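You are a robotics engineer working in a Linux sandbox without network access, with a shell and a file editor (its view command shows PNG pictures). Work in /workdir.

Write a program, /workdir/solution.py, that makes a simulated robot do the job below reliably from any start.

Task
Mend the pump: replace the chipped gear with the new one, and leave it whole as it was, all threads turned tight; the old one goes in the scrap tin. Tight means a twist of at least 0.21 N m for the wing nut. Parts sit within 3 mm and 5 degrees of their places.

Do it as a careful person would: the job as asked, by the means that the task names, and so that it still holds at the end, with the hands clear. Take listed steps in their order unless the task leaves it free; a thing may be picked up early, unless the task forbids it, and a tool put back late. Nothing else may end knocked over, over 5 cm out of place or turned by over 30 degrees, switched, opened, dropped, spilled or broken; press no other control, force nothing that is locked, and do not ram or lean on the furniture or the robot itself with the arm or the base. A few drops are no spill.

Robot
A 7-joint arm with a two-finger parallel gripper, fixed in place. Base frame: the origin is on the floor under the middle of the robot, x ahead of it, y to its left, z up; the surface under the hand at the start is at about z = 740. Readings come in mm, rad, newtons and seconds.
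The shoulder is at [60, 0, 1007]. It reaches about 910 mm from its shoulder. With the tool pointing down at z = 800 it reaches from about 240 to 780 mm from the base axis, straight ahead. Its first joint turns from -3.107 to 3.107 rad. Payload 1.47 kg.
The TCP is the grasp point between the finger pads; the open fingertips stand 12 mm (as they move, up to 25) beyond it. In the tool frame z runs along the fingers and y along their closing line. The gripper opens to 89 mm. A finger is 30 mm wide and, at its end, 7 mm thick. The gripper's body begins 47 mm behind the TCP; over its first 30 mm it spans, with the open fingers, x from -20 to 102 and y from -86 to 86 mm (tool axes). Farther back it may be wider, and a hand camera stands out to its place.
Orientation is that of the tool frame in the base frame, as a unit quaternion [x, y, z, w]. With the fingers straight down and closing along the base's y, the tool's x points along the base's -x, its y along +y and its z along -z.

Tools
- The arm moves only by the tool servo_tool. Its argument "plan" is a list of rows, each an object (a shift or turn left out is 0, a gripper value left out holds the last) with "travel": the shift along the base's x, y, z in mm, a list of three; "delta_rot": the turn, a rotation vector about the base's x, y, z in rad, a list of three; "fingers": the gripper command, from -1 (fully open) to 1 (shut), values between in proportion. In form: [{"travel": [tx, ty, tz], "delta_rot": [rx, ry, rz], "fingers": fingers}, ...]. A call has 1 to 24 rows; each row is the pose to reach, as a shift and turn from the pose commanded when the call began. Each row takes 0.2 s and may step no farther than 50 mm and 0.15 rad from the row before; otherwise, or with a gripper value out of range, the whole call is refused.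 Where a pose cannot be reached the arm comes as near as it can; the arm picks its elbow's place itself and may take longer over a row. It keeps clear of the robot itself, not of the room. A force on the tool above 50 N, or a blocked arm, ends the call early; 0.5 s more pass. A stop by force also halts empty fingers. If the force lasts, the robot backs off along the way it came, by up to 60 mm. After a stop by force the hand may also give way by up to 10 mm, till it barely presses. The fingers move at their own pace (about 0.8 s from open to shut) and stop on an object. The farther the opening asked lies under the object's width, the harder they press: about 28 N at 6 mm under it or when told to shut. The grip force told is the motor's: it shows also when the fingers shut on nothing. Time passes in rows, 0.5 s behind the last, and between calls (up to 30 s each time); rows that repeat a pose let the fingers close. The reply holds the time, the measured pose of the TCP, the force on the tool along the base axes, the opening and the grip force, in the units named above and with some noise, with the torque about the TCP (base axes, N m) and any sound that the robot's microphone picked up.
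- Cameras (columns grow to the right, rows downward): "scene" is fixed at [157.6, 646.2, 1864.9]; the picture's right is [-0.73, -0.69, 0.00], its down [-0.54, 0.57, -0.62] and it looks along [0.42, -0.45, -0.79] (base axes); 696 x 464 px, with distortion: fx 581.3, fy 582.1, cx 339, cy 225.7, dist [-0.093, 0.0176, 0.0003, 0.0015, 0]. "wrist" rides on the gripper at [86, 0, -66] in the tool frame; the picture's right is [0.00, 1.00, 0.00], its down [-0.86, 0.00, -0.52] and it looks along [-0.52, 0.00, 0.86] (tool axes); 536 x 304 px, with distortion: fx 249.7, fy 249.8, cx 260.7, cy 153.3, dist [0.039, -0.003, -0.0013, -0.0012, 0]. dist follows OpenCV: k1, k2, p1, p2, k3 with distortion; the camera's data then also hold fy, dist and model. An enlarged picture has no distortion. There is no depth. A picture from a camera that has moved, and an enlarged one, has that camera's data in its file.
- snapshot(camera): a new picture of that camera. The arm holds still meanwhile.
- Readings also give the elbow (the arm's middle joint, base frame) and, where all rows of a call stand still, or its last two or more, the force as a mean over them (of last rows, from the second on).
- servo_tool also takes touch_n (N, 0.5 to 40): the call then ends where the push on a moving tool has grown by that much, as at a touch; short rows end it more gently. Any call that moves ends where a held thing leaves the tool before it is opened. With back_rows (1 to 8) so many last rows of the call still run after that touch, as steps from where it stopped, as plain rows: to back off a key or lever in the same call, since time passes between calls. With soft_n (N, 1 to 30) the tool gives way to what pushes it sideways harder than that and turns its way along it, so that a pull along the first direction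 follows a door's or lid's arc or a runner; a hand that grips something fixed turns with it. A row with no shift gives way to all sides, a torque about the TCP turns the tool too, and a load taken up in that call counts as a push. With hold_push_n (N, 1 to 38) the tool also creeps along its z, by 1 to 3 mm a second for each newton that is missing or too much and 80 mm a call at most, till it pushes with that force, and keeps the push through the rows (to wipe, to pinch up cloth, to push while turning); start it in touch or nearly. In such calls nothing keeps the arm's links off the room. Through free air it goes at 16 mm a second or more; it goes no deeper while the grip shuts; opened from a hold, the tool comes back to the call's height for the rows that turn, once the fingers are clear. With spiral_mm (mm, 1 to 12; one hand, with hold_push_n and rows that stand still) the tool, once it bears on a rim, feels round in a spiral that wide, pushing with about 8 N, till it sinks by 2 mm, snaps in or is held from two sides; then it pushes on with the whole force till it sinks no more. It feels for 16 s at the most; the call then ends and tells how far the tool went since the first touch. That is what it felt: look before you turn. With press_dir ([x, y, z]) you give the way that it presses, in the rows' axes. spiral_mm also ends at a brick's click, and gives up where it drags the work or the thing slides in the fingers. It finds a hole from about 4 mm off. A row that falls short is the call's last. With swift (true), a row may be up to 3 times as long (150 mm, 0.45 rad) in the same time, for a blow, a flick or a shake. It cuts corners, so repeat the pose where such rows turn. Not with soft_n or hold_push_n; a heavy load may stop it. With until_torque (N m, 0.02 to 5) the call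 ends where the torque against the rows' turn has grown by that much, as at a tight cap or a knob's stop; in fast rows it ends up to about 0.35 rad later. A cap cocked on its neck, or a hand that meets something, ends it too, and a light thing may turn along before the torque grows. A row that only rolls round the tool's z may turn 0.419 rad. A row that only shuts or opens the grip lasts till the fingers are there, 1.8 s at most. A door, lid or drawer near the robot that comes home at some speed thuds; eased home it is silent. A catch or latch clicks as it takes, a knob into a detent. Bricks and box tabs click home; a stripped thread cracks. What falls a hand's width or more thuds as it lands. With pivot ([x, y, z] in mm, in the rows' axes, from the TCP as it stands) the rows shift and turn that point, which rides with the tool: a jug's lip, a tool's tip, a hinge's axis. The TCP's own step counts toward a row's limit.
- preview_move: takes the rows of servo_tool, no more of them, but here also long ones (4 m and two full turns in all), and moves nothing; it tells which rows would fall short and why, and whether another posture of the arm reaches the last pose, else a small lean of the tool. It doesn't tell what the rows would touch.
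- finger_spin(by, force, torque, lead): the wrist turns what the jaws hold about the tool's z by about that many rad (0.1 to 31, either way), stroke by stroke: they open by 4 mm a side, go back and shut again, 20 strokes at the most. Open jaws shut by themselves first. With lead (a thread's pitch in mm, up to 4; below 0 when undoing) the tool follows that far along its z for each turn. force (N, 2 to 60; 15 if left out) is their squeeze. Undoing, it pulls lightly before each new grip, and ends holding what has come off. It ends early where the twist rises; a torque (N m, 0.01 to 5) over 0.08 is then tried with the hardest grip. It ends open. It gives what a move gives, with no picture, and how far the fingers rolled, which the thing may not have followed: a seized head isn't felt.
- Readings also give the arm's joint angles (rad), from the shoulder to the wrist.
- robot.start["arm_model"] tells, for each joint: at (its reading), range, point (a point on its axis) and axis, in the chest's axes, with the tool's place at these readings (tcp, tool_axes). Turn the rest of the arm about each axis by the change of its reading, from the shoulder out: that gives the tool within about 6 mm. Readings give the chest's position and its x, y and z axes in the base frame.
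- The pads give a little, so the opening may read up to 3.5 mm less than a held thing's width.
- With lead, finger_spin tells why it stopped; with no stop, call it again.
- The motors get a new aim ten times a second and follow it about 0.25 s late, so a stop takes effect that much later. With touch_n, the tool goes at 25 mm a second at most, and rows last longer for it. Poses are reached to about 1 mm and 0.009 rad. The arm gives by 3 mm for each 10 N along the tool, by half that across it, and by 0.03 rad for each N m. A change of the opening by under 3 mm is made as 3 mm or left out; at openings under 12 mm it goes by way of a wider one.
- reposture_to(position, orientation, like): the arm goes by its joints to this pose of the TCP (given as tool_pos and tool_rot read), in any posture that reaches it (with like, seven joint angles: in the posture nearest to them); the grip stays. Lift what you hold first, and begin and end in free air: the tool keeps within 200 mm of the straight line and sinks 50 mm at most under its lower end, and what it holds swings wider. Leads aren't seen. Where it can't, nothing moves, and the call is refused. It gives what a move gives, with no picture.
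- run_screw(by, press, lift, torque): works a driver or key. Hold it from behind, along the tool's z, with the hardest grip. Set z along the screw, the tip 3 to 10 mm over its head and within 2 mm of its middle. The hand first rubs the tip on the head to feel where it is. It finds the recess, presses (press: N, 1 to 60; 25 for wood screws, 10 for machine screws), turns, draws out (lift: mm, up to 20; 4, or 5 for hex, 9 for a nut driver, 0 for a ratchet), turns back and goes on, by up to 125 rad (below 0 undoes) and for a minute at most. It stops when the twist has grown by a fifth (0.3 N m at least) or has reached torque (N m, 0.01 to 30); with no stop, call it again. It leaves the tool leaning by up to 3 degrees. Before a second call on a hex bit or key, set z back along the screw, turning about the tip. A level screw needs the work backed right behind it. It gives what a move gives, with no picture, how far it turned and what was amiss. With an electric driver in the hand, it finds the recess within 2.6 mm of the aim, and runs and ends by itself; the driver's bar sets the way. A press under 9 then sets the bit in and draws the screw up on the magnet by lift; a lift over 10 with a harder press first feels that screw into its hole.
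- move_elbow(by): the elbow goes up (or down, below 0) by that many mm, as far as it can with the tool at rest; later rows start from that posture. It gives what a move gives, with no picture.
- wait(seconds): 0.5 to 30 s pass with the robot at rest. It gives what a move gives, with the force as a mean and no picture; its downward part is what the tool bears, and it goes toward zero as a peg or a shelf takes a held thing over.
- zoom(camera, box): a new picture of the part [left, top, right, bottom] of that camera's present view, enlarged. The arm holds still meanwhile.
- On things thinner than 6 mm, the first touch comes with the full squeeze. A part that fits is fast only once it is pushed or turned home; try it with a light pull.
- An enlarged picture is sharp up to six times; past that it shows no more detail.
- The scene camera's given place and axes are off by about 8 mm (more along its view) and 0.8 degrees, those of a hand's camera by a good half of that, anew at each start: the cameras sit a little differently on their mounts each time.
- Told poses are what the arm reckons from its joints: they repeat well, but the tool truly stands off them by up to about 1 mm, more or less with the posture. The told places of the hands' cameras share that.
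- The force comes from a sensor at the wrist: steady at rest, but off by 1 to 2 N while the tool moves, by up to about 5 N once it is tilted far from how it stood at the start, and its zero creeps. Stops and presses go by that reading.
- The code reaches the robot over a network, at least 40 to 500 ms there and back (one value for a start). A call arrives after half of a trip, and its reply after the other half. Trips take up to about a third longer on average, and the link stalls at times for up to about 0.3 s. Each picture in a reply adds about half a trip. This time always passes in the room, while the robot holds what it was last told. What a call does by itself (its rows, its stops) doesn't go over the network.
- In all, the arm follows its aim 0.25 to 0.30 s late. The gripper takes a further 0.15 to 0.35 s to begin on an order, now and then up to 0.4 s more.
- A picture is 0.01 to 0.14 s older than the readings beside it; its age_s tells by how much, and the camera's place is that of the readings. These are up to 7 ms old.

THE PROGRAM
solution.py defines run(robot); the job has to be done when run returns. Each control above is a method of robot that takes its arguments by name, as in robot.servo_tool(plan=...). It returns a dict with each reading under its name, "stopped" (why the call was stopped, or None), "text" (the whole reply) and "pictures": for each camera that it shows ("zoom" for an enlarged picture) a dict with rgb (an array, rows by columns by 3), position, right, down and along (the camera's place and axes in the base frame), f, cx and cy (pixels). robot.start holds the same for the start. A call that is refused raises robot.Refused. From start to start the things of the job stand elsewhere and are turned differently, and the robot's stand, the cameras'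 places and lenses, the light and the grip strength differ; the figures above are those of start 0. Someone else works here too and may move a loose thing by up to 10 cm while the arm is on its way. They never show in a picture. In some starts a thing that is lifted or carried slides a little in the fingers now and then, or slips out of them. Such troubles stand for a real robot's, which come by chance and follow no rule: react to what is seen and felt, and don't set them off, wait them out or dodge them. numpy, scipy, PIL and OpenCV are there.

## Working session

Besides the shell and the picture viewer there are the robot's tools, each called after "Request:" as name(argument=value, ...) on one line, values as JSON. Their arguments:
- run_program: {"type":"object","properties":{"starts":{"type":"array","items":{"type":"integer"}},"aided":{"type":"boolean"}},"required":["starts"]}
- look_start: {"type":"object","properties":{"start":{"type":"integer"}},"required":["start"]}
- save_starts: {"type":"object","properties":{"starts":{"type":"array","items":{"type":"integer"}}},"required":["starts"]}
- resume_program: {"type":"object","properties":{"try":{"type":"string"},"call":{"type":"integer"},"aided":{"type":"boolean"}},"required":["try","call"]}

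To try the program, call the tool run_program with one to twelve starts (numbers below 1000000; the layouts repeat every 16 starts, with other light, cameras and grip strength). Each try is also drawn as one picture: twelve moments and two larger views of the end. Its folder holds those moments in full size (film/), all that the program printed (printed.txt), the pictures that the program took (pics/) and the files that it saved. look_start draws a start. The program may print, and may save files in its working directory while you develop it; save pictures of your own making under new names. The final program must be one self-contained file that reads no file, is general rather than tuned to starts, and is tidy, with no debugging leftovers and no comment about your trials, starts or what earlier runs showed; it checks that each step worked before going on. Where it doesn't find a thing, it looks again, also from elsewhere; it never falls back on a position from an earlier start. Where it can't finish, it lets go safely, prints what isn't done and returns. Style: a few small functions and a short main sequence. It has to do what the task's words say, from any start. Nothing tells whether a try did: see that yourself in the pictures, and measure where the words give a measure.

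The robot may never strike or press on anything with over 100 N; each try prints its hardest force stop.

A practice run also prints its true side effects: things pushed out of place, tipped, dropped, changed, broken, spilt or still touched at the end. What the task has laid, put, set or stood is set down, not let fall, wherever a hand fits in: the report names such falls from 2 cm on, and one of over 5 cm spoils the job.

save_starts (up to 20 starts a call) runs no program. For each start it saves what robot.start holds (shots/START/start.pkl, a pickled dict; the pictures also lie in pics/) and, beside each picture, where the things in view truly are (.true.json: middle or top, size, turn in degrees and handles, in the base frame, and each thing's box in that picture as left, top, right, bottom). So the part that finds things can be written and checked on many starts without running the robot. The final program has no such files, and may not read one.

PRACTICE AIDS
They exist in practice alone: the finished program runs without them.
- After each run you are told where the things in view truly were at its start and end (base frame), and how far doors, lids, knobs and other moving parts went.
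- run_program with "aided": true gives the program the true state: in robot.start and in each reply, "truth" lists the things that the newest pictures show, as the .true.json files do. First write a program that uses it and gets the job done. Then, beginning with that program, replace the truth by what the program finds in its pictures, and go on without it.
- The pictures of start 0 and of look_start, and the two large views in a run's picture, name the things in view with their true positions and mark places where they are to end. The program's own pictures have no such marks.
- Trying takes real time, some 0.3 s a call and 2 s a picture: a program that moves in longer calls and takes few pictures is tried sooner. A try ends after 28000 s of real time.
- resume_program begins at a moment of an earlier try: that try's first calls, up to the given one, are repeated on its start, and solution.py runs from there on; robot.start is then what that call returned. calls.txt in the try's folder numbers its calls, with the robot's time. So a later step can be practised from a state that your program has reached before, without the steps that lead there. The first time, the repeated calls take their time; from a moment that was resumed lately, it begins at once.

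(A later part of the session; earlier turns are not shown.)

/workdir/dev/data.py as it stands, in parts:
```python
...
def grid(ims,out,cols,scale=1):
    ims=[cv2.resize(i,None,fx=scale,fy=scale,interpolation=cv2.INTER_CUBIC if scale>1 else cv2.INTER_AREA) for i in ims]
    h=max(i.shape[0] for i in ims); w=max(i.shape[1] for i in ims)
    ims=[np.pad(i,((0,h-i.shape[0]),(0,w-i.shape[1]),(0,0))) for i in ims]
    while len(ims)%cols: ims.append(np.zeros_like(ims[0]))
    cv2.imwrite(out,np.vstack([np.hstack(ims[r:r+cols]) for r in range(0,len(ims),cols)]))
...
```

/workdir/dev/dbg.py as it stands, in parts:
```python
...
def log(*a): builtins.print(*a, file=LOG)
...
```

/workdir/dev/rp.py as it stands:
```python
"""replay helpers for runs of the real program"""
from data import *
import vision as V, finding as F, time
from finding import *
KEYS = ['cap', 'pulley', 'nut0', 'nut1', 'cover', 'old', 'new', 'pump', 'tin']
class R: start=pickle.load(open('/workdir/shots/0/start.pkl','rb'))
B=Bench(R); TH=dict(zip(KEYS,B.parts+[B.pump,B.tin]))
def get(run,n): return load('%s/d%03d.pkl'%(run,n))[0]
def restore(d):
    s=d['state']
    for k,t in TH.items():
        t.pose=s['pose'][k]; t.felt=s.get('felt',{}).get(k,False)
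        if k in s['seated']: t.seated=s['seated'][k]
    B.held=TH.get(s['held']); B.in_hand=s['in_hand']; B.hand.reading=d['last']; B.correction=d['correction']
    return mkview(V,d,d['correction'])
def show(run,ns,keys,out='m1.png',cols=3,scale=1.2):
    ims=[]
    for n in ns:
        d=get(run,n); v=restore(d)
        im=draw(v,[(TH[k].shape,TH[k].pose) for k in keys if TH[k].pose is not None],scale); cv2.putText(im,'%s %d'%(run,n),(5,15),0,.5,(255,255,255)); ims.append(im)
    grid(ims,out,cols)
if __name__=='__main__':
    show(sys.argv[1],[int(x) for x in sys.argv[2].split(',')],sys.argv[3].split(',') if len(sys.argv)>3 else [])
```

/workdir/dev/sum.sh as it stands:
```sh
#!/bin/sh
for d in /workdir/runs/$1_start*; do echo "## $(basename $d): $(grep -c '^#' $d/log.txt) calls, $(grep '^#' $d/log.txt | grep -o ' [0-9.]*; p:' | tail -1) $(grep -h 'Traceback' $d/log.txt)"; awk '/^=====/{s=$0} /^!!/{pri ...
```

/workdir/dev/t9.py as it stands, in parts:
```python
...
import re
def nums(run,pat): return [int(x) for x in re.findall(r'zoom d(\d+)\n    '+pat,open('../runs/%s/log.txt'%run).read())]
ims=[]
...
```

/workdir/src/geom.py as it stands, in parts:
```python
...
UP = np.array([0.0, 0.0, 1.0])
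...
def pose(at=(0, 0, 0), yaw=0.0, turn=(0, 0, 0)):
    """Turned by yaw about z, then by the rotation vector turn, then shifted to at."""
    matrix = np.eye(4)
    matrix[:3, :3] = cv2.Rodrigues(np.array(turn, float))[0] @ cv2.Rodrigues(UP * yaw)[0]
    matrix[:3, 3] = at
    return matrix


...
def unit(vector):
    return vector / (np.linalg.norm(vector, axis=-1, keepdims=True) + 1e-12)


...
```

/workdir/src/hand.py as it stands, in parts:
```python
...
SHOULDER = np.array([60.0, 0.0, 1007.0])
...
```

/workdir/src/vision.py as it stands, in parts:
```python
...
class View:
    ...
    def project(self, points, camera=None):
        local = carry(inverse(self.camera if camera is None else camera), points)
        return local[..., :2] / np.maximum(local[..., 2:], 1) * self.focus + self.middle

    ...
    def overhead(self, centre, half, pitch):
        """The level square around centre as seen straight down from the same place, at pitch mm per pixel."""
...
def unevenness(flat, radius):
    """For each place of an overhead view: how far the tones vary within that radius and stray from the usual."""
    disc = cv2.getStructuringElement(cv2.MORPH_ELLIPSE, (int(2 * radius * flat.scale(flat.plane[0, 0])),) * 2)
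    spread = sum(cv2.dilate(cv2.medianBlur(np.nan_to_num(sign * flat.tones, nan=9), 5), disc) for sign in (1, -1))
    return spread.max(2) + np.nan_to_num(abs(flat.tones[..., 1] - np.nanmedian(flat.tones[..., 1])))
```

Request:
run_program(starts=[1,6,13,11], aided=true)

```text
start 1: the program ran to its end; ended at 1500 s after 760 calls; force stops 0; side effects: none; picture: runs/017_start1/film.png
truly, at the start (base frame, mm): new gear middle [553.0, 67.0, 773.0], turned 121.0 degrees; pump cover middle [635.0, 230.0, 804.0], turned -90.0 degrees; belt pulley middle [635.0, 248.0, 828.0], turned -90.0 degrees; wing nut middle [635.0, 282.0, 813.0], turned -90.0 degrees; wing nut middle [635.0, 178.0, 813.0], turned -90.0 degrees; yellow shaft cap middle [635.0, 248.0, 851.0], turned -90.0 degrees; tin top [740.0, -20.0, 756.0], turned -90.0 degrees
truly, at the end (base frame, mm): pump cover middle [635.0, 230.0, 804.0], turned -90.0 degrees; belt pulley middle [635.0, 247.0, 828.0], turned -89.0 degrees; wing nut middle [634.0, 281.0, 813.0], turned -142.0 degrees; wing nut middle [634.0, 177.0, 813.0], turned -128.0 degrees; yellow shaft cap middle [634.0, 247.0, 851.0], turned -89.0 degrees; chipped gear middle [747.0, -26.0, 774.0], turned -55.0 degrees; tin top [740.0, -20.0, 756.0], turned -90.0 degrees; pump body middle [634.0, 229.0, 784.0], turned -90.0 degrees; pump parts board middle [675.0, 230.0, 751.0], turned -90.0 degrees; gear pump leaflet middle [948.0, 263.0, 873.0], turned -89.0 degrees
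Setback: the wing nut slipped out of the fingers.
Setback: the wing nut has moved.
Setback: the wing nut slipped out of the fingers.
Setback: the chipped gear slipped out of the fingers.
Setback: the chipped gear isn't to be seen.
The pump is mended.

start 6: the program ran to its end; ended at 605 s after 286 calls; force stops 0; side effects: none; picture: runs/017_start6/film.png
truly, at the start (base frame, mm): new gear middle [584.0, -37.0, 774.0], turned 54.0 degrees; pump cover middle [685.0, 230.0, 804.0], turned -90.0 degrees; belt pulley middle [685.0, 248.0, 828.0], turned -90.0 degrees; wing nut middle [685.0, 282.0, 813.0], turned -90.0 degrees; wing nut middle [685.0, 178.0, 813.0], turned -90.0 degrees; yellow shaft cap middle [685.0, 248.0, 851.0], turned -90.0 degrees; tin top [790.0, -20.0, 756.0], turned -90.0 degrees; khaki work shorts middle [478.0, -494.0, 775.0], its own corners (two of the hem, then the upper outer ends) [[465.0, -542.0, 741.0], [586.0, -534.0, 741.0], [595.0, -426.0, 744.0], [447.0, -402.0, 743.0]], the middle of its top edge [551.0, -473.0, 741.0], 17% lying open
truly, at the end (base frame, mm): drive gear middle [685.0, 248.0, 809.0], turned -90.0 degrees; new gear middle [584.0, -37.0, 774.0], turned 54.0 degrees; pump cover middle [471.0, -166.0, 750.0], turned -90.0 degrees; belt pulley middle [514.0, 108.0, 754.0], turned -90.0 degrees; wing nut middle [534.0, 369.0, 749.0], turned -90.0 degrees; wing nut middle [614.0, 88.0, 761.0], turned 90.0 degrees; yellow shaft cap middle [525.0, 248.0, 748.0], turned -90.0 degrees; chipped gear middle [685.0, 212.0, 788.0], turned -72.0 degrees; tin top [790.0, -20.0, 756.0], turned -90.0 degrees; khaki work shorts middle [478.0, -494.0, 775.0], its own corners (two of the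 hem, then the upper outer ends) [[465.0, -542.0, 741.0], [586.0, -534.0, 741.0], [595.0, -426.0, 744.0], [447.0, -402.0, 743.0]], the middle of its top edge [551.0, -473.0, 741.0], 17% lying open; scrap tin middle [790.0, -20.0, 767.0], turned -90.0 degrees
Setback: the cover slipped out of the fingers.
Setback: something is in the way at the cover.
Setback: something is in the way at the cover.
Setback: something is in the way at the cover.
Setback: something is in the way at the cover.
Setback: something is in the way at the cover.
Setback: something is in the way at the cover.
Setback: something is in the way at the cover.
Not done: take off the cover, put the chipped gear in the tin, fit the new gear, fit the cover, fit the wing nut, fit the wing nut, fit the pulley, fit the shaft cap.

start 13: the program ran to its end; ended at 1001 s after 452 calls; force stops 0; side effects: none; picture: runs/017_start13/film.png
truly, at the start (base frame, mm): new gear middle [658.0, -43.0, 774.0], turned -100.0 degrees; pump cover middle [735.0, 130.0, 804.0], turned -90.0 degrees; belt pulley middle [735.0, 148.0, 828.0], turned -90.0 degrees; wing nut middle [735.0, 182.0, 813.0], turned -90.0 degrees; wing nut middle [735.0, 78.0, 813.0], turned -90.0 degrees; yellow shaft cap middle [735.0, 148.0, 851.0], turned -90.0 degrees; tin top [840.0, -120.0, 756.0], turned -90.0 degrees
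truly, at the end (base frame, mm): pump cover middle [736.0, 130.0, 804.0], turned -90.0 degrees; belt pulley middle [736.0, 148.0, 828.0], turned -89.0 degrees; wing nut middle [736.0, 182.0, 813.0], turned 56.0 degrees; wing nut middle [735.0, 78.0, 813.0], turned 42.0 degrees; yellow shaft cap middle [736.0, 148.0, 851.0], turned -90.0 degrees; chipped gear middle [840.0, -123.0, 777.0], turned 21.0 degrees; tin top [841.0, -120.0, 756.0], turned -90.0 degrees; pump body middle [736.0, 130.0, 784.0], turned -90.0 degrees; pump parts board middle [776.0, 130.0, 751.0], turned -90.0 degrees
The pump is mended.

start 11: the program ran to its end; ended at 765 s after 344 calls; force stops 0; side effects: none; picture: runs/017_start11/film.png
truly, at the start (base frame, mm): new gear middle [516.0, 150.0, 774.0], turned -112.0 degrees; pump cover middle [585.0, 280.0, 804.0], turned -90.0 degrees; belt pulley middle [585.0, 298.0, 828.0], turned -90.0 degrees; wing nut middle [585.0, 332.0, 813.0], turned -90.0 degrees; wing nut middle [585.0, 228.0, 813.0], turned -90.0 degrees; yellow shaft cap middle [585.0, 298.0, 851.0], turned -90.0 degrees; tin top [575.0, -1.0, 756.0], turned -1.0 degrees; pump body middle [585.0, 280.0, 784.0], turned -90.0 degrees; scrap tin middle [575.0, -1.0, 767.0], turned -1.0 degrees
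truly, at the end (base frame, mm): drive gear middle [585.0, 298.0, 809.0], turned -90.0 degrees; new gear middle [585.0, 262.0, 788.0], turned -107.0 degrees; pump cover middle [337.0, -56.0, 750.0], turned -92.0 degrees; belt pulley middle [413.0, 290.0, 754.0], turned -90.0 degrees; wing nut middle [682.0, 120.0, 761.0], turned -90.0 degrees; wing nut middle [414.0, 419.0, 749.0], turned -90.0 degrees; yellow shaft cap middle [513.0, 441.0, 760.0], turned -90.0 degrees; chipped gear middle [576.0, 0.0, 778.0], turned -73.0 degrees; tin top [575.0, -1.0, 756.0], turned -1.0 degrees; scrap tin middle [575.0, -1.0, 767.0], turned -1.0 degrees
Setback: the cover has moved.
Setback: something is in the way at the cover.
Setback: something is in the way at the cover.
Setback: something is in the way at the cover.
Setback: something is in the way at the cover.
Setback: something is in the way at the cover.
Setback: the cover has moved.
Setback: something is in the way at the cover.
Not done: fit the cover, fit the wing nut, fit the wing nut, fit the pulley, fit the shaft cap.
```

```bash
cd /workdir; dev/sum.sh 017; f=runs/017_start6/log.txt; n=$(grep -n "take_off cover" $f | cut -d: -f1); sed -n "$n,+48p" $f | sed 's/; F: \[\([^]]*\)\]; T: [^;]*;/ F[\1]/' | cut -c1-230
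```

```text
## 017_start1: 760 calls,  1500.0; p: 
194 take_off wing nut !! Setback: the wing nut slipped out of the fingers.
216 take_off wing nut !! Setback: the wing nut has moved.
307 take_off wing nut !! Setback: the wing nut slipped out of the fingers.
389 scrap chipped gear !! Setback: the chipped gear slipped out of the fingers.
666 scrap chipped gear !! Setback: the chipped gear isn't to be seen.
1110 free_hand !! The pump is mended.
 [take_off shaft cap: pop ] [take_off wing nut: ] [take_off wing nut: ] [scrap chipped gear: ] [put_on shaft cap: ]
## 017_start11: 344 calls,  765.2; p: 
335 put_on cover !! Setback: the cover has moved.
357 put_on cover !! Setback: something is in the way at the cover.
374 put_on cover !! Setback: something is in the way at the cover.
389 put_on cover !! Setback: something is in the way at the cover.
405 put_on cover !! Setback: something is in the way at the cover.
420 put_on cover !! Setback: something is in the way at the cover.
435 put_on cover !! Setback: the cover has moved.
452 put_on cover !! Setback: something is in the way at the cover.
456 free_hand !! Not done: fit the cover, fit the wing nut, fit the wing nut, fit the pulley, fit the shaft cap.
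 [take_off shaft cap: pop ]
## 017_start13: 452 calls,  1000.8; p: 
573 free_hand !! The pump is mended.
 [take_off shaft cap: pop ] [put_on shaft cap: ]
## 017_start6: 286 calls,  605.4; p: 
263 take_off cover !! Setback: the cover slipped out of the fingers.
279 take_off cover !! Setback: something is in the way at the cover.
298 take_off cover !! Setback: something is in the way at the cover.
313 take_off cover !! Setback: something is in the way at the cover.
329 take_off cover !! Setback: something is in the way at the cover.
345 take_off cover !! Setback: something is in the way at the cover.
364 take_off cover !! Setback: something is in the way at the cover.
379 take_off cover !! Setback: something is in the way at the cover.
383 free_hand !! Not done: take off the cover, put the chipped gear in the tin, fit the new gear, fit the cover, fit the wing nut, fit the wing nut, fit the pulley, fit the shaft cap.
 [take_off shaft cap: pop ] [take_off cover: ]
===== take_off cover
#190   389.4; p: [659.8, 180.6, 901.6] F[0.9, 0.1, -0.5] gap: 18.9; gf: 0.0 yaw -95 lean 0 j 0.1 0.6 0.3 1.4 -0.2 1.1 -1.1
#191   393.6; p: [684.6, 230.2, 906.8] F[0.9, 0.2, -0.4] gap: 89.0; gf: 0.0 yaw 0 lean 0 j 0.0 0.8 0.5 1.1 -0.4 1.3 -2.6
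#192 zoom d046
    REFINE1f 0.54 pump at [684.7 230.3 783.8] yaw 90.2 tilt 0.0 | err [-0.3  0.3 -0.2] yaw -90.0 tilt 0
    PUMP pump at [684.7 230.3 783.8] yaw 90.2 tilt 0.0 | err [-0.3  0.3 -0.2] yaw -90.0 tilt 0 [ 0.3  7.1 -7.3] gear 0.0
#193   397.1; p: [684.8, 230.6, 953.8] F[0.7, 0.1, -0.2] gap: 89.0; gf: 0.0 yaw -90 lean 0 j 0.2 0.8 0.3 1.0 -0.2 1.4 -1.1
#194 zoom d047
    REFINE1f 0.55 cover at [684.8 230.1 803.8] yaw 90.2 tilt 0.0 | err [-0.2  0.1 -0.2] yaw -90.0 tilt 0
#195   399.5; p: [685.4, 230.2, 890.5] F[0.7, 0.1, -0.1] gap: 73.9; gf: 0.0 yaw -90 lean 0 j 0.2 0.8 0.3 1.1 -0.2 1.2 -1.1
#196   401.1; p: [684.8, 230.4, 856.1] F[0.6, -0.2, -0.3] gap: 73.9; gf: 0.1 yaw -90 lean 0 j 0.2 0.8 0.3 1.2 -0.2 1.2 -1.1
#197 zoom d048
    REFINE2f 0.55 cover at [684.6 230.2 803.8] yaw 90.2 tilt 0.0 | err [-0.4  0.2 -0.2] yaw -90.0 tilt 0
#198   403.1; p: [684.9, 230.4, 844.6] F[0.8, 0.1, -0.3] gap: 73.9; gf: 0.0 yaw -90 lean 0 j 0.2 0.8 0.3 1.2 -0.2 1.1 -1.1
#199  {'touch_n': 5} 405.9; p: [684.7, 229.9, 818.0] F[0.8, -0.2, -0.2] gap: 73.9; gf: 0.2 yaw -90 lean 0 j 0.2 0.9 0.3 1.2 -0.2 1.1 -1.1
#200   407.9; p: [684.7, 229.9, 818.1] F[0.2, -0.4, 0.0] gap: 57.9; gf: 27.3 yaw -90 lean 0 j 0.2 0.9 0.3 1.2 -0.2 1.1 -1.1
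#201  {'touch_n': 12} 411.3; p: [684.6, 230.2, 883.9] F[0.9, -0.3, -2.5] gap: 57.9; gf: 27.5 yaw -90 lean 0 j 0.2 0.8 0.3 1.2 -0.2 1.2 -1.1
#202   412.9; p: [684.8, 229.7, 906.9] F[0.6, -0.1, -1.9] gap: 57.9; gf: 27.2 yaw -90 lean 0 j 0.2 0.8 0.3 1.1 -0.2 1.3 -1.1
#203 zoom d049
    INHAND [-0.  -0.3 24. ] pitch 0.0 cover at [684.5 229.7 892.9] yaw 90.1 tilt 0.0 | err [-0.5 -0.3 -0.1] yaw -90.0 tilt 0
    SPOT [ 474. -152.  748.] 0.4s
#204   417.1; p: [473.8, -152.1, 815.6] F[1.3, -0.1, 0.0] gap: 9.6; gf: 2.1; heard: thud; stopped in row 13: the held thing left the tool; the commanded pose is now the measured one yaw -90 lean 0 j -0.4 0.2 0.1 2.3 -0.0 0.6 -1.9
!! Setback: the cover slipped out of the fingers.
#205   419.2; p: [473.6, -152.2, 854.9] F[0.8, 0.0, -0.5] gap: 25.9; gf: 0.0 yaw -90 lean 0 j -0.4 0.1 0.1 2.3 -0.0 0.8 -1.9
#206   424.2; p: [685.3, 230.9, 908.6] F[1.3, -0.2, -0.4] gap: 89.0; gf: 0.1 yaw -51 lean 0 j 0.2 0.8 0.3 1.1 -0.2 1.3 -1.8
#207 zoom d050
    REFINE1f 0.53 pump at [684.4 230.5 783.8] yaw 90.1 tilt 0.0 | err [-0.6  0.5 -0.2] yaw -90.0 tilt 0
    PUMP pump at [684.4 230.5 783.8] yaw 90.1 tilt 0.0 | err [-0.6  0.5 -0.2] yaw -90.0 tilt 0 [ 0.3  7.1 -7.3] gear -18.4
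#208   427.8; p: [473.8, -152.0, 913.9] F[1.0, -0.1, -0.3] gap: 89.0; gf: 0.1 yaw -142 lean 0 j -0.3 -0.0 -0.0 2.2 0.0 0.9 -1.0
#209 zoom d051
    REFINE1 0.04 cover at [ 477.1 -146.9  757. ] yaw -9.4 tilt 0.0 | err [ 6.1 19.1  7. ] yaw -90.0 tilt 0
    RECOG 0.62 cover [ 474. -152.  752.] [(0.68, 177), (0.68, 177), (0.6, 0), (0.56, 0)] 0.7s cover at [ 472.4 -165.7  741.7] yaw -162.7 tilt 177.4 | err [ 1.4  0.3 -8.3] yaw -90.0 tilt 0
#210   433.5; p: [474.1, -122.5, 823.3] F[0.7, 0.1, 0.0] gap: 73.9; gf: 0.1 yaw -91 lean 26 j -0.2 0.1 0.1 2.4 -0.7 0.7 -1.1
#211   434.3; p: [473.4, -137.8, 792.2] F[1.2, -0.6, 0.4] gap: 73.9; gf: 0.2 yaw -91 lean 26 j -0.2 0.2 0.1 2.4 -0.8 0.6 -1.0
#212 zoom d052
    REFINE2 0.59 cover at [ 471.3 -166.3  739.6] yaw 64.9 tilt 179.7 | err [  0.3  -0.3 -10.4] yaw -90.0 tilt 0
#213   435.5; p: [472.3, -143.0, 780.5] F[0.7, -0.3, -0.2] gap: 73.9; gf: 0.1 yaw -90 lean 26 j -0.2 0.2 0.0 2.4 -0.9 0.6 -1.0
#214  {'touch_n': 5} 437.4; p: [472.1, -152.1, 762.4] F[1.0, 0.1, 0.8] gap: 73.9; gf: 0.2; stopped in row 7: touch; online yaw -90 lean 26 j -0.2 0.3 0.0 2.4 -0.9 0.6 -1.0
!! Setback: something is in the way at the cover.
#215   439.3; p: [471.4, -134.4, 798.5] F[1.0, 0.2, 0.3] gap: 89.0; gf: 0.1 yaw -90 lean 26 j -0.2 0.2 0.1 2.4 -0.8 0.6 -1.1
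#216   445.5; p: [601.0, 85.8, 901.5] F[0.7, -0.2, -0.4] gap: 89.0; gf: 0.1 yaw -223 lean 0 j 0.1 0.3 0.0 1.8 -0.0 1.0 0.9
#217   448.5; p: [684.2, 229.6, 906.8] F[0.8, -0.2, -0.4] gap: 89.0; gf: 0.0 yaw -308 lean 0 j 0.4 0.8 -0.1 1.1 0.1 1.3 2.5
#218 zoom d053
    REFINE1f 0.58 pump at [684.7 230.6 783.8] yaw 90.3 tilt 0.0 | err [-0.3  0.6 -0.2] yaw -90.0 tilt 0
    PUMP pump at [684.7 230.6 783.8] yaw 90.3 tilt 0.0 | err [-0.3  0.6 -0.2] yaw -90.0 tilt 0 [ 0.3  7.1 -7.3] gear -17.9
#219   454.1; p: [540.5, -39.0, 896.9] F[1.1, -0.1, -0.3] gap: 89.0; gf: 0.0 yaw -486 lean 0 j -0.2 0.1 0.1 2.1 -0.0 0.9 -1.0
#220   457.3; p: [471.7, -167.8, 889.7] F[0.9, -0.4, 0.0] gap: 89.0; gf: 0.1 yaw -39 lean 0 j -0.4 0.0 0.0 2.3 0.0 0.9 -2.8
#221 zoom d054
    REFINE1 0.64 cover at [ 474.1 -166.4  734.1] yaw 3.8 tilt 172.1 | err [  3.1  -0.4 -15.9] yaw -90.0 tilt 0
```

```bash
cd /workdir; cat > dev/lg.sh <<'E'
#!/bin/sh
# lg.sh run from to
sed -n "$2,$3p" /workdir/runs/$1/log.txt | sed 's/; F: \[\([^]]*\)\]; T: [^;]*;/ F[\1]/; s/ j [-0-9. ]*$//; s/; gf: [0-9.]*//; s/the commanded pose is now the measured one//' | cut -c1-${4:-200}
E
chmod +x dev/lg.sh; dev/lg.sh 017_start11 322 357; echo; dev/lg.sh 017_start1 190 240
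```

```text
===== put_on cover
#255   568.8; p: [584.9, 274.6, 916.7] F[0.3, 0.0, 0.3] gap: 88.7 yaw -447 lean 0
#256   571.9; p: [585.2, 280.2, 906.0] F[0.5, 0.3, 0.0] gap: 88.7 yaw 0 lean 0
#257 zoom d052
    REFINE1f 0.57 pump at [585.1 280.6 783.1] yaw 90.2 tilt 0.0 | err [ 0.1  0.6 -0.9] yaw -90.0 tilt 0
    PUMP pump at [585.1 280.6 783.1] yaw 90.2 tilt 0.0 | err [ 0.1  0.6 -0.9] yaw -90.0 tilt 0 [ -0.5  -0.7 -13.2] gear -18.1
#258   575.8; p: [382.2, -90.5, 899.5] F[0.5, 0.2, 0.0] gap: 88.7 yaw -90 lean 0
#259 zoom d053
    REFINE1f 0.54 cover at [382.7 -90.2 749.8] yaw 90.2 tilt 0.0 | err [-0.3 -0.2 -0.2] yaw -90.0 tilt 0
#260   578.6; p: [383.0, -90.2, 836.2] F[0.4, 0.1, 0.1] gap: 73.6 yaw -90 lean 0
#261   579.6; p: [382.6, -90.5, 801.6] F[0.2, 0.1, 0.3] gap: 73.6 yaw -90 lean 0
#262 zoom d054
    REFINE2f 0.01 cover at [381.3 -90.7 749.8] yaw 88.2 tilt 0.0 | err [ 44.3 -34.7  -0.2] yaw -92.0 tilt 0
!! Setback: the cover has moved.
#263   582.1; p: [382.8, -90.2, 842.0] F[0.2, 0.3, -0.1] gap: 88.7 yaw -90 lean 0
#264   584.9; p: [429.3, 129.6, 1050.4] F[0.4, 0.1, 0.1] gap: 88.7 yaw -90 lean 0
#265 reposture_to  587.2; p: [430.4, 129.1, 1050.3] F[0.4, 0.2, 0.1] gap: 88.7 yaw -90 lean 0
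#266   589.8; p: [585.5, 280.0, 906.4] F[0.4, 0.4, 0.2] gap: 88.7 yaw -51 lean 0
#267 zoom d055
    REFINE1f 0.54 pump at [584.6 280.9 783.1] yaw 90.2 tilt 0.0 | err [-0.4  0.9 -0.9] yaw -90.0 tilt 0
    PUMP pump at [584.6 280.9 783.1] yaw 90.2 tilt 0.0 | err [-0.4  0.9 -0.9] yaw -90.0 tilt 0 [ -0.5  -0.7 -13.2] gear 17.5
#268   593.7; p: [382.9, -91.1, 900.0] F[0.4, 0.3, 0.1] gap: 88.7 yaw -141 lean 0
#269 zoom d056
    REFINE1f 0.03 cover at [374.2 -90.2 749.8] yaw 90.1 tilt 0.0 | err [ 37.2 -34.2  -0.2] yaw -92.0 tilt 0
    RECOG 0.73 cover [383. -90. 740.] [(0.79, 179), (0.79, 179), (0.65, 0), (0.6, 0)] 0.7s cover at [337.4 -55.6 739. ] yaw -66.5 tilt 179.7 | err [  0.4   0.4 -11. ] yaw -92.0 tilt 0
#270   596.2; p: [337.4, -55.8, 888.7] F[0.2, 0.0, 0.1] gap: 88.7 yaw -141 lean 0
#271 zoom d057
    REFINE1 0.63 cover at [334.1 -56.5 732.2] yaw 176.6 tilt 171.3 | err [ -2.9  -0.5 -17.8] yaw -92.0 tilt 0
#272   603.0; p: [334.9, -101.3, 816.8] F[0.1, -0.4, -0.3] gap: 73.6 yaw -269 lean 26
#273   604.0; p: [334.9, -86.7, 784.7] F[0.2, -0.5, 0.2] gap: 73.6 yaw -269 lean 26
#274 zoom d058
    REFINE2 0.65 cover at [337.4 -55.2 739.5] yaw 10.9 tilt 179.6 | err [  0.4   0.8 -10.5] yaw -92.0 tilt 0
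#275   610.1; p: [337.8, -39.5, 785.0] F[0.7, 0.4, 0.1] gap: 73.6 yaw -123 lean 17
#276   611.9; p: [338.6, -29.1, 785.5] F[0.3, -0.1, 0.4] gap: 73.6 yaw -92 lean 26
#277  {'touch_n': 5} 614.1; p: [338.4, -40.1, 762.6] F[0.3, 0.1, 1.1] gap: 74.0; stopped in row 7: touch; online yaw -92 lean 26
!! Setback: something is in the way at the cover.

#140 zoom d049
    INHAND [-0.8 -0.1 36.7] pitch 0.0 wing nut at [634.5 280.5 863.7] yaw 127.1 tilt 0.1 | err [-0.5 -0.5 -0.3] yaw -54.0 tilt 0
    SPOT [475. 134. 748.] 0.1s
#141   269.1; p: [475.1, 135.1, 890.0] F[0.1, -0.1, -0.2] gap: 0.0; heard: thud; stopped in row 8: the held thing left the tool;  yaw -90 lean 0
!! Setback: the wing nut slipped out of the fingers.
#142   270.8; p: [475.0, 134.6, 929.5] F[-0.1, -0.1, -0.3] gap: 16.0 yaw -90 lean 0
#143   273.9; p: [634.4, 229.2, 907.0] F[0.3, -0.2, -0.1] gap: 88.9 yaw -51 lean 0
#144 zoom d050
    REFINE1f 0.47 pump at [633.6 229.3 783.6] yaw 90.2 tilt 0.0 | err [-1.4 -0.7 -0.4] yaw -90.0 tilt 0
    PUMP pump at [633.6 229.3 783.6] yaw 90.2 tilt 0.0 | err [-1.4 -0.7 -0.4] yaw -90.0 tilt 0 [-0.8  2.4  0.4] gear 0.0
#145   277.6; p: [475.4, 134.5, 910.9] F[0.2, 0.1, -0.1] gap: 88.9 yaw -141 lean 0
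#146 zoom d051
    REFINE1 0.01 wing nut at [474.  134.3 760.7] yaw -3.2 tilt 0.0 | err [-49.  -44.7  -0.3] yaw -79.0 tilt 0
    RECOG 0.03 wing nut [475. 135. 752.] [(0.03, 0), (0.02, 91), (0.02, 90), (0.02, 89)] 0.9s 
#147   283.5; p: [405.4, 133.9, 1007.8] F[0.1, 0.2, -0.1] gap: 88.9 yaw 1 lean 0
#148 zoom d052
#149 zoom d053
    RECOG 0.53 wing nut [517. 180. 748.] [(0.53, 0), (0.53, 0), (0.21, 0), (0.2, 91)] 0.5s wing nut at [524.8 179.5 756.1] yaw 101.2 tilt 0.0 | err [ 1.8  0.5 -4.9] yaw -79.0 tilt 0
#150   289.1; p: [525.4, 179.9, 906.4] F[0.2, 0.1, -0.3] gap: 88.9 yaw -141 lean 0
#151 zoom d054
    REFINE1 0.21 wing nut at [522.9 178.7 754.5] yaw 99.6 tilt 6.5 | err [-0.1 -0.3 -6.5] yaw -79.0 tilt 0
    RECOG 0.70 wing nut [525. 180. 747.] [(0.7, 0), (0.7, 0), (0.69, 0), (0.16, 93)] 0.4s wing nut at [521.9 178.7 760. ] yaw 101.1 tilt 0.0 | err [-1.1 -0.3 -1. ] yaw -79.0 tilt 0
#152   293.7; p: [522.1, 178.7, 857.1] F[0.2, 0.2, -0.2] gap: 19.4 yaw -79 lean 0
#153   294.6; p: [522.2, 178.8, 821.9] F[0.1, 0.0, -0.6] gap: 19.4 yaw -79 lean 0
#154 zoom d055
    REFINE2 0.06 wing nut at [523.1 177.8 760.9] yaw 105.4 tilt 0.0 | err [-35.9 -46.2  -0.1] yaw -76.0 tilt 0
!! Setback: the wing nut has moved.
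#155   297.0; p: [522.0, 179.6, 862.1] F[0.1, -0.2, -0.2] gap: 35.3 yaw -79 lean 0
#156   302.6; p: [610.6, 220.1, 903.6] F[0.2, 0.4, -0.1] gap: 35.3 yaw 99 lean 0
#157   305.9; p: [634.0, 229.4, 906.9] F[0.3, 0.0, -0.3] gap: 88.5 yaw -308 lean 0
#158 zoom d056
    REFINE1f 0.51 pump at [633.8 229.5 783.6] yaw 90.3 tilt 0.0 | err [-1.2 -0.5 -0.4] yaw -90.0 tilt 0
    PUMP pump at [633.8 229.5 783.6] yaw 90.3 tilt 0.0 | err [-1.2 -0.5 -0.4] yaw -90.0 tilt 0 [-0.8  2.4  0.4] gear 0.0
#159   311.6; p: [558.0, 194.9, 909.2] F[0.2, -0.2, 0.0] gap: 88.5 yaw -485 lean 0
#160   314.8; p: [522.0, 179.1, 910.3] F[0.3, 0.0, -0.2] gap: 88.5 yaw -38 lean 0
#161 zoom d057
    REFINE1 0.03 wing nut at [522.3 176.3 760.5] yaw 109.0 tilt 0.0 | err [-37.7 -48.7  -0.5] yaw -76.0 tilt 0
    RECOG 0.14 wing nut [522. 179. 751.] [(0.17, 87), (0.12, 89), (0.1, 92), (0.09, 90)] 0.6s 
#162   317.9; p: [451.8, 173.8, 1007.4] F[0.2, -0.1, -0.4] gap: 88.5 yaw 4 lean 0
#163 zoom d058
#164 zoom d059
    RECOG 0.55 wing nut [553. 225. 748.] [(0.55, 0), (0.55, 0), (0.55, 0), (0.19, 92)] 0.7s wing nut at [561.3 225.4 756. ] yaw 103.8 tilt 0.0 | err [ 1.3  0.4 -5. ] yaw -76.0 tilt 0
#165   321.2; p: [561.3, 225.7, 905.7] F[0.3, 0.2, -0.3] gap: 88.5 yaw -38 lean 0
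#166 zoom d060
    REFINE1 0.70 wing nut at [559.1 224.6 760.6] yaw 103.9 tilt 0.0 | err [-0.9 -0.4 -0.4] yaw -76.0 tilt 0
#167   325.9; p: [548.8, 268.2, 852.7] F[0.1, 0.4, -1.0] gap: 19.4 yaw -76 lean 29
#168   327.0; p: [552.5, 251.6, 821.9] F[0.3, 0.5, -1.1] gap: 19.4 yaw -76 lean 29
#169 zoom d061
    REFINE2 0.67 wing nut at [559.4 224.  760.9] yaw 104.5 tilt 0.0 | err [-0.6 -1.  -0.1] yaw -76.0 tilt 0
#170   328.4; p: [553.6, 246.6, 813.5] F[0.2, 0.4, -0.9] gap: 19.4 yaw -76 lean 29
#171  {'touch_n': 5} 330.3; p: [556.3, 235.0, 792.0] F[0.1, 0.4, -1.1] gap: 19.4 yaw -76 lean 29
```

```bash
cd /workdir; dev/lg.sh 017_start1 303 325; echo;  dev/lg.sh 017_start1 380 470 | grep -v zoom
```

```text
#227 zoom d066
    INHAND [ 0.2  0.1 36. ] pitch 0.0 wing nut at [634.2 178.7 863.7] yaw 118.0 tilt 0.3 | err [ 0.2  0.7 -0.3] yaw -63.0 tilt 0
    SPOT [445. 364. 748.] 0.1s
#228   463.1; p: [519.8, 290.4, 898.2] F[0.3, -0.1, -0.4] gap: 0.0; heard: thud; stopped in row 17: the held thing left the tool;  yaw -189 lean 0
!! Setback: the wing nut slipped out of the fingers.
#229   465.0; p: [519.4, 290.5, 938.0] F[0.2, 0.0, -0.4] gap: 16.0 yaw -189 lean 0
#230   470.8; p: [634.2, 229.5, 906.8] F[0.5, -0.1, -0.3] gap: 88.9 yaw -51 lean 0
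#231 zoom d067
    REFINE1f 0.49 pump at [633.7 229.5 783.6] yaw 90.1 tilt 0.0 | err [-1.3 -0.5 -0.4] yaw -90.0 tilt 0
    PUMP pump at [633.7 229.5 783.6] yaw 90.1 tilt 0.0 | err [-1.3 -0.5 -0.4] yaw -90.0 tilt 0 [-0.8  2.4  0.4] gear 0.0
#232   476.5; p: [551.9, 273.7, 909.9] F[0.5, -0.1, -0.5] gap: 88.9 yaw 126 lean 0
#233   479.2; p: [520.0, 290.0, 910.4] F[0.7, 0.1, -0.3] gap: 88.9 yaw -306 lean 0
#234 zoom d068
    REFINE1 0.02 wing nut at [522.  289.1 760.5] yaw -0.6 tilt 0.0 | err [-15.   17.1  -0.5] yaw -170.0 tilt 0
    RECOG 0.63 wing nut [520. 290. 752.] [(0.63, 0), (0.63, 0), (0.4, 6), (0.16, 88)] 0.6s wing nut at [535.9 272.3 761.2] yaw 9.6 tilt 0.0 | err [-1.1  0.3  0.2] yaw -170.0 tilt 0
#235   481.2; p: [536.2, 272.3, 911.4] F[0.7, -0.3, -0.2] gap: 88.9 yaw -308 lean 0
#236 zoom d069
    REFINE1 0.67 wing nut at [536.2 272.3 760.5] yaw 9.7 tilt 0.0 | err [-0.8  0.3 -0.5] yaw -170.0 tilt 0
#237   486.9; p: [535.7, 272.6, 899.9] F[0.5, 0.0, -0.2] gap: 88.9 yaw -485 lean 0
#238   492.7; p: [535.8, 272.6, 856.5] F[0.4, 0.0, -0.4] gap: 19.4 yaw 10 lean 0
#239   493.6; p: [536.5, 272.9, 823.0] F[0.6, 0.1, 0.1] gap: 19.4 yaw 10 lean 0
#240 zoom d070
    REFINE2 0.64 wing nut at [536.5 272.1 761.6] yaw 9.5 tilt 0.0 | err [-0.5  0.1  0.6] yaw -170.0 tilt 0

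    REFINE2 0.38 chipped gear at [633.7 211.3 788.6] yaw 36.2 tilt 0.0 | err [-0.3 -0.7  0.6] yaw -72.0 tilt 0
#280   579.0; p: [634.0, 211.3, 847.2] F[0.8, 0.2, -0.1] gap: 25.5 yaw -270 lean 0
#281  {'touch_n': 5} 580.9; p: [633.5, 211.1, 821.8] F[0.2, -0.1, 0.0] gap: 25.5 yaw -270 lean 0
#282   582.4; p: [633.8, 210.8, 822.1] F[1.2, -0.3, -0.1] gap: 9.9 yaw -270 lean 0
#283  {'touch_n': 12} 584.7; p: [633.7, 210.9, 858.1] F[0.4, 0.1, -2.0] gap: 9.9 yaw -270 lean 0
#284   585.7; p: [633.5, 211.5, 883.1] F[0.6, 0.1, -1.7] gap: 9.9 yaw -270 lean 0
    INHAND [-1.5  0.2 56.3] pitch 0.0 chipped gear at [633.4 213.  848.8] yaw 36.4 tilt 0.1 | err [-0.6  0.  -0.2] yaw -72.0 tilt 0
#286   588.9; p: [680.1, 109.6, 932.6] F[0.2, 0.3, -0.4] gap: 0.0; heard: thud; stopped in row 12: the held thing left the tool;  yaw -190 lean 0
!! Setback: the chipped gear slipped out of the fingers.
#287   590.8; p: [680.0, 108.9, 972.6] F[0.4, 0.3, -0.1] gap: 16.0 yaw -190 lean 0
#288   594.3; p: [738.7, -21.9, 950.9] F[0.5, 0.0, -0.3] gap: 88.9 yaw -141 lean 0
    REFINE1 0.41 scrap tin at [739.2 -20.7 763. ] yaw 89.2 tilt 0.0 | err [-0.8 -0.7 -4. ] yaw -90.0 tilt 0
    RECOG 0.86 scrap tin [739. -22. 746.] [(0.86, 0), (0.86, 0), (0.12, 0), (0.09, 0)] 0.2s scrap tin at [738.  -21.1 761.6] yaw 90.0 tilt 0.0 | err [-2.  -1.1 -5.4] yaw -90.0 tilt 0
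#290   598.2; p: [633.3, 229.8, 906.1] F[0.5, -0.2, -0.4] gap: 88.9 yaw -51 lean 0
    REFINE1f 0.51 pump at [633.7 229.4 783.6] yaw 90.1 tilt 0.0 | err [-1.3 -0.6 -0.4] yaw -90.0 tilt 0
    PUMP pump at [633.7 229.4 783.6] yaw 90.1 tilt 0.0 | err [-1.3 -0.6 -0.4] yaw -90.0 tilt 0 [-0.8  2.4  0.4] gear 18.1
#292   604.0; p: [664.9, 148.2, 917.8] F[0.3, -0.2, -0.3] gap: 88.9 yaw 126 lean 0
#293   607.2; p: [680.1, 109.2, 923.3] F[0.2, 0.0, -0.3] gap: 88.9 yaw -321 lean 0
    REFINE1 0.01 chipped gear at [679.3 110.5 774. ] yaw 2.7 tilt 0.0
    RECOG 0.06 chipped gear [680. 110. 752.] [(0.07, 94), (0.07, 28), (0.06, 89), (0.05, 0)] 1.0s 
#295   613.9; p: [639.2, 114.4, 971.6] F[0.5, -0.2, -0.6] gap: 88.9 yaw -501 lean 0
#296   618.2; p: [610.8, 118.2, 1007.2] F[0.5, -0.2, -0.6] gap: 88.9 yaw -7 lean 0
    RECOG 0.42 chipped gear [655.  39. 748.] [(0.47, 135), (0.22, 31), (0.15, 92), (0.15, 25)] 0.7s chipped gear at [658.9  31.  769.7] yaw 99.7 tilt 135.9 | err [-1.1 -0.  -0.3] yaw -13.0 tilt 135
    RECOG 0.13 chipped gear [860. 128. 748.] [(0.16, 86), (0.12, 93), (0.1, 129), (0.08, 138)] 1.1s 
    RECOG 0.16 chipped gear [895. 234. 748.] [(0.19, 84), (0.18, 94), (0.12, 139), (0.11, 132)] 1.1s 
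    RECOG 0.12 chipped gear [949. 125. 748.] [(0.16, 133), (0.16, 90), (0.15, 83), (0.14, 90)] 1.0s 
    RECOG 0.16 chipped gear [889. 138. 748.] [(0.19, 89), (0.16, 85), (0.13, 93), (0.1, 133)] 1.0s 
    RECOG 0.20 chipped gear [857. 236. 748.] [(0.23, 94), (0.2, 86), (0.19, 136), (0.18, 94)] 1.0s 
    RECOG 0.19 chipped gear [950. 183. 748.] [(0.2, 28), (0.19, 85), (0.16, 138), (0.16, 91)] 0.9s 
    RECOG 0.15 chipped gear [952.  72. 748.] [(0.2, 144), (0.19, 93), (0.16, 86), (0.15, 92)] 0.9s 
    RECOG 0.05 chipped gear [634. 211. 766.] [(0.44, 0), (0.23, 27), (0.14, 27), (0.12, 135)] 1.0s 
    RECOG 0.09 chipped gear [634. 269. 762.] [(0.17, 136), (0.17, 28), (0.12, 135), (0.12, 87)] 1.0s 
    RECOG 0.06 chipped gear [634. 189. 762.] [(0.13, 29), (0.11, 140), (0.11, 27), (0.11, 23)] 0.9s 
    RECOG 0.12 chipped gear [634. 259. 794.] [(0.13, 25), (0.12, 134), (0.09, 136), (0.09, 90)] 0.9s 
    RECOG 0.10 chipped gear [634. 199. 794.] [(0.14, 138), (0.13, 86), (0.1, 92), (0.1, 92)] 0.9s 
    RECOG 0.11 chipped gear [634. 247. 842.] [(0.15, 120), (0.1, 121), (0.1, 94), (0.1, 90)] 0.9s 
    RECOG 0.07 chipped gear [738. -46. 751.] [(0.08, 28), (0.07, 130), (0.07, 87), (0.06, 136)] 0.9s 
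    RECOG 0.08 chipped gear [738.   4. 751.] [(0.12, 131), (0.11, 90), (0.1, 92), (0.1, 90)] 0.9s 
#314   643.2; p: [638.6, 68.3, 957.2] F[0.4, -0.2, -0.4] gap: 88.9 yaw 172 lean 0
#315   647.5; p: [659.3, 30.6, 919.6] F[0.3, -0.2, -0.4] gap: 88.9 yaw -322 lean 0
    REFINE1 0.50 chipped gear at [659.   31.2 770.4] yaw 102.5 tilt 136.2 | err [-1.   0.2  0.4] yaw -13.0 tilt 135
#317   654.4; p: [686.4, 37.2, 869.2] F[0.5, -0.3, -0.5] gap: 56.6 yaw -168 lean 14
#318   656.1; p: [678.7, 35.8, 836.8] F[0.6, -0.2, -0.5] gap: 56.6 yaw -168 lean 14
    REFINE2 0.37 chipped gear at [659.   30.9 770.8] yaw 101.2 tilt 135.8 | err [-1.  -0.1  0.8] yaw -13.0 tilt 135
#320   658.3; p: [675.5, 34.6, 826.3] F[0.6, -0.1, -0.3] gap: 56.6 yaw -169 lean 14
#321  {'touch_n': 5} 661.0; p: [665.4, 32.4, 787.4] F[0.6, -0.2, -0.4] gap: 56.6 yaw -169 lean 14
#322   662.9; p: [665.4, 32.5, 787.5] F[0.7, -0.2, -0.2] gap: 41.4 yaw -169 lean 14
#323  {'touch_n': 12} 664.0; p: [665.8, 32.4, 795.9] F[0.7, -0.1, -1.6] gap: 41.4 yaw -169 lean 14
#324   665.6; p: [664.9, 31.3, 820.2] F[0.6, 0.0, -1.8] gap: 41.4 yaw -169 lean 14
    INHAND [-21.5   0.3   7.3] pitch 121.9 chipped gear at [657.8  29.3 802.5] yaw 100.3 tilt 136.2 | err [-1.2 -0.7 -0.5] yaw -13.0 tilt 135
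#326   669.3; p: [737.4, -20.7, 950.8] F[0.4, -0.3, -2.1] gap: 41.4 yaw -142 lean 0
    REFINE1 0.86 scrap tin at [738.1 -21.  761.7] yaw 90.0 tilt 0.0 | err [-1.9 -1.  -5.3] yaw -90.0 tilt 0
#328   675.2; p: [736.4, -22.2, 903.2] F[0.5, -0.1, -1.6] gap: 41.4 yaw -321 lean 0
#329   676.7; p: [736.3, -22.6, 834.5] F[0.2, 0.1, -2.1] gap: 41.4 yaw -330 lean 2
#330   678.4; p: [737.1, -23.2, 808.7] F[0.2, 0.1, -1.8] gap: 41.4 yaw -330 lean 2
#331  {'touch_n': 3} 680.4; p: [737.0, -22.3, 794.9] F[0.8, -0.3, -0.3] gap: 41.4; stopped in row 7: touch; online yaw -330 lean 2
#332   683.5; p: [736.8, -21.5, 829.0] F[0.5, 0.0, -0.4] gap: 56.6 yaw -330 lean 2
#333   686.0; p: [738.5, -20.4, 924.2] F[0.3, 0.0, -0.4] gap: 88.9 yaw -321 lean 0
    REFINE1 0.23 chipped gear at [731.9 -25.5 776.7] yaw -59.7 tilt 114.2 | err [0.9 1.5 2.7] yaw -175.0 tilt 135
    RECOG 0.30 chipped gear [739. -21. 756.] [(0.35, 133), (0.16, 91), (0.12, 6), (0.11, 88)] 1.1s chipped gear at [730.4 -26.3 772.3] yaw -60.3 tilt 134.0 | err [-0.6  0.7 -1.7] yaw -175.0 tilt 135
#335   692.7; p: [698.5, -7.0, 973.4] F[0.4, 0.0, -0.5] gap: 88.9 yaw -498 lean 0
#336   696.6; p: [672.3, 2.3, 1006.6] F[0.4, 0.0, -0.5] gap: 88.9 yaw -19 lean 0
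    RECOG 0.20 chipped gear [863.  83. 748.] [(0.23, 86), (0.2, 87), (0.19, 93), (0.19, 86)] 0.9s 
```

```bash
cd /workdir/dev; export PYTHONDONTWRITEBYTECODE=1; for r in 017_start6 017_start11 017_start13 017_start1; do awk '/===== survey/{f=1} f&&/zoom/{print; n++} n==2{exit}' ../runs/$r/log.txt | tr '\n' ' '; grep SPOT ../runs/$r/log.txt | tr -d '\n'; echo; done
cat > t10.py <<'E'
from rp import *
import re
def charts(run):
    L=open(f'/workdir/runs/{run}/log.txt').read(); ns=re.findall(r'zoom d(\d+)',L[L.index('===== survey'):])[:2]
    out=[]
    for n in ns:
        d=get(run,int(n)); v=restore(d)
        foot = B.pump.pose[:3, 3] - 4 * UP; before=foot - np.r_[150 * unit((foot - SHOULDER)[:2]), 0]
        out.append((v,v.overhead(before,340,2.0)))
    return out
if __name__=='__main__':
    ims=[]
    for run in sys.argv[1:]:
        cs=charts(run)
        for v,c in cs:
            ims.append(cv2.remap(v.picture['rgb'][...,::-1].copy(),v.project(c.plane).astype(np.float32),None,cv2.INTER_LINEAR))
        for r in (28,79):
            u=np.min([unevenness(c,r) for v,c in cs],0); ims.append(cv2.applyColorMap((u/0.6*255).clip(0,255).astype(np.uint8),cv2.COLORMAP_JET))
    grid(ims,'m1.png',4)
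E
python t10.py 017_start6 017_start11 017_start13 017_start1
```

```text
#29 zoom d015 #31 zoom d016     SPOT [524. 248. 748.] 0.1s    SPOT [514. 108. 748.] 0.1s    SPOT [534. 368. 748.] 0.1s    SPOT [614.  88. 748.] 0.1s    SPOT [ 474. -152.  748.] 0.4s
#24 zoom d008 #26 zoom d009     SPOT [513. 440. 747.] 0.1s    SPOT [413. 290. 747.] 0.2s    SPOT [683. 120. 747.] 0.1s    SPOT [413. 420. 747.] 0.1s    SPOT [383. -90. 747.] 0.4s
#22 zoom d008 #24 zoom d009     SPOT [578. 162. 748.] 0.1s    SPOT [568.  52. 748.] 0.2s    SPOT [578. 272. 748.] 0.1s    SPOT [ 678. -148.  748.] 0.1s    SPOT [ 518. -118.  748.] 0.4s
#22 zoom d008 #24 zoom d009     SPOT [555. 384. 748.] 0.1s    SPOT [465. 244. 748.] 0.1s    SPOT [475. 134. 748.] 0.1s    SPOT [455. 124. 748.] 0.1s    SPOT [445. 364. 748.] 0.1s    SPOT [575. -56. 748.] 0.1s    SPOT [435. -26. 748.] 0.4s
```

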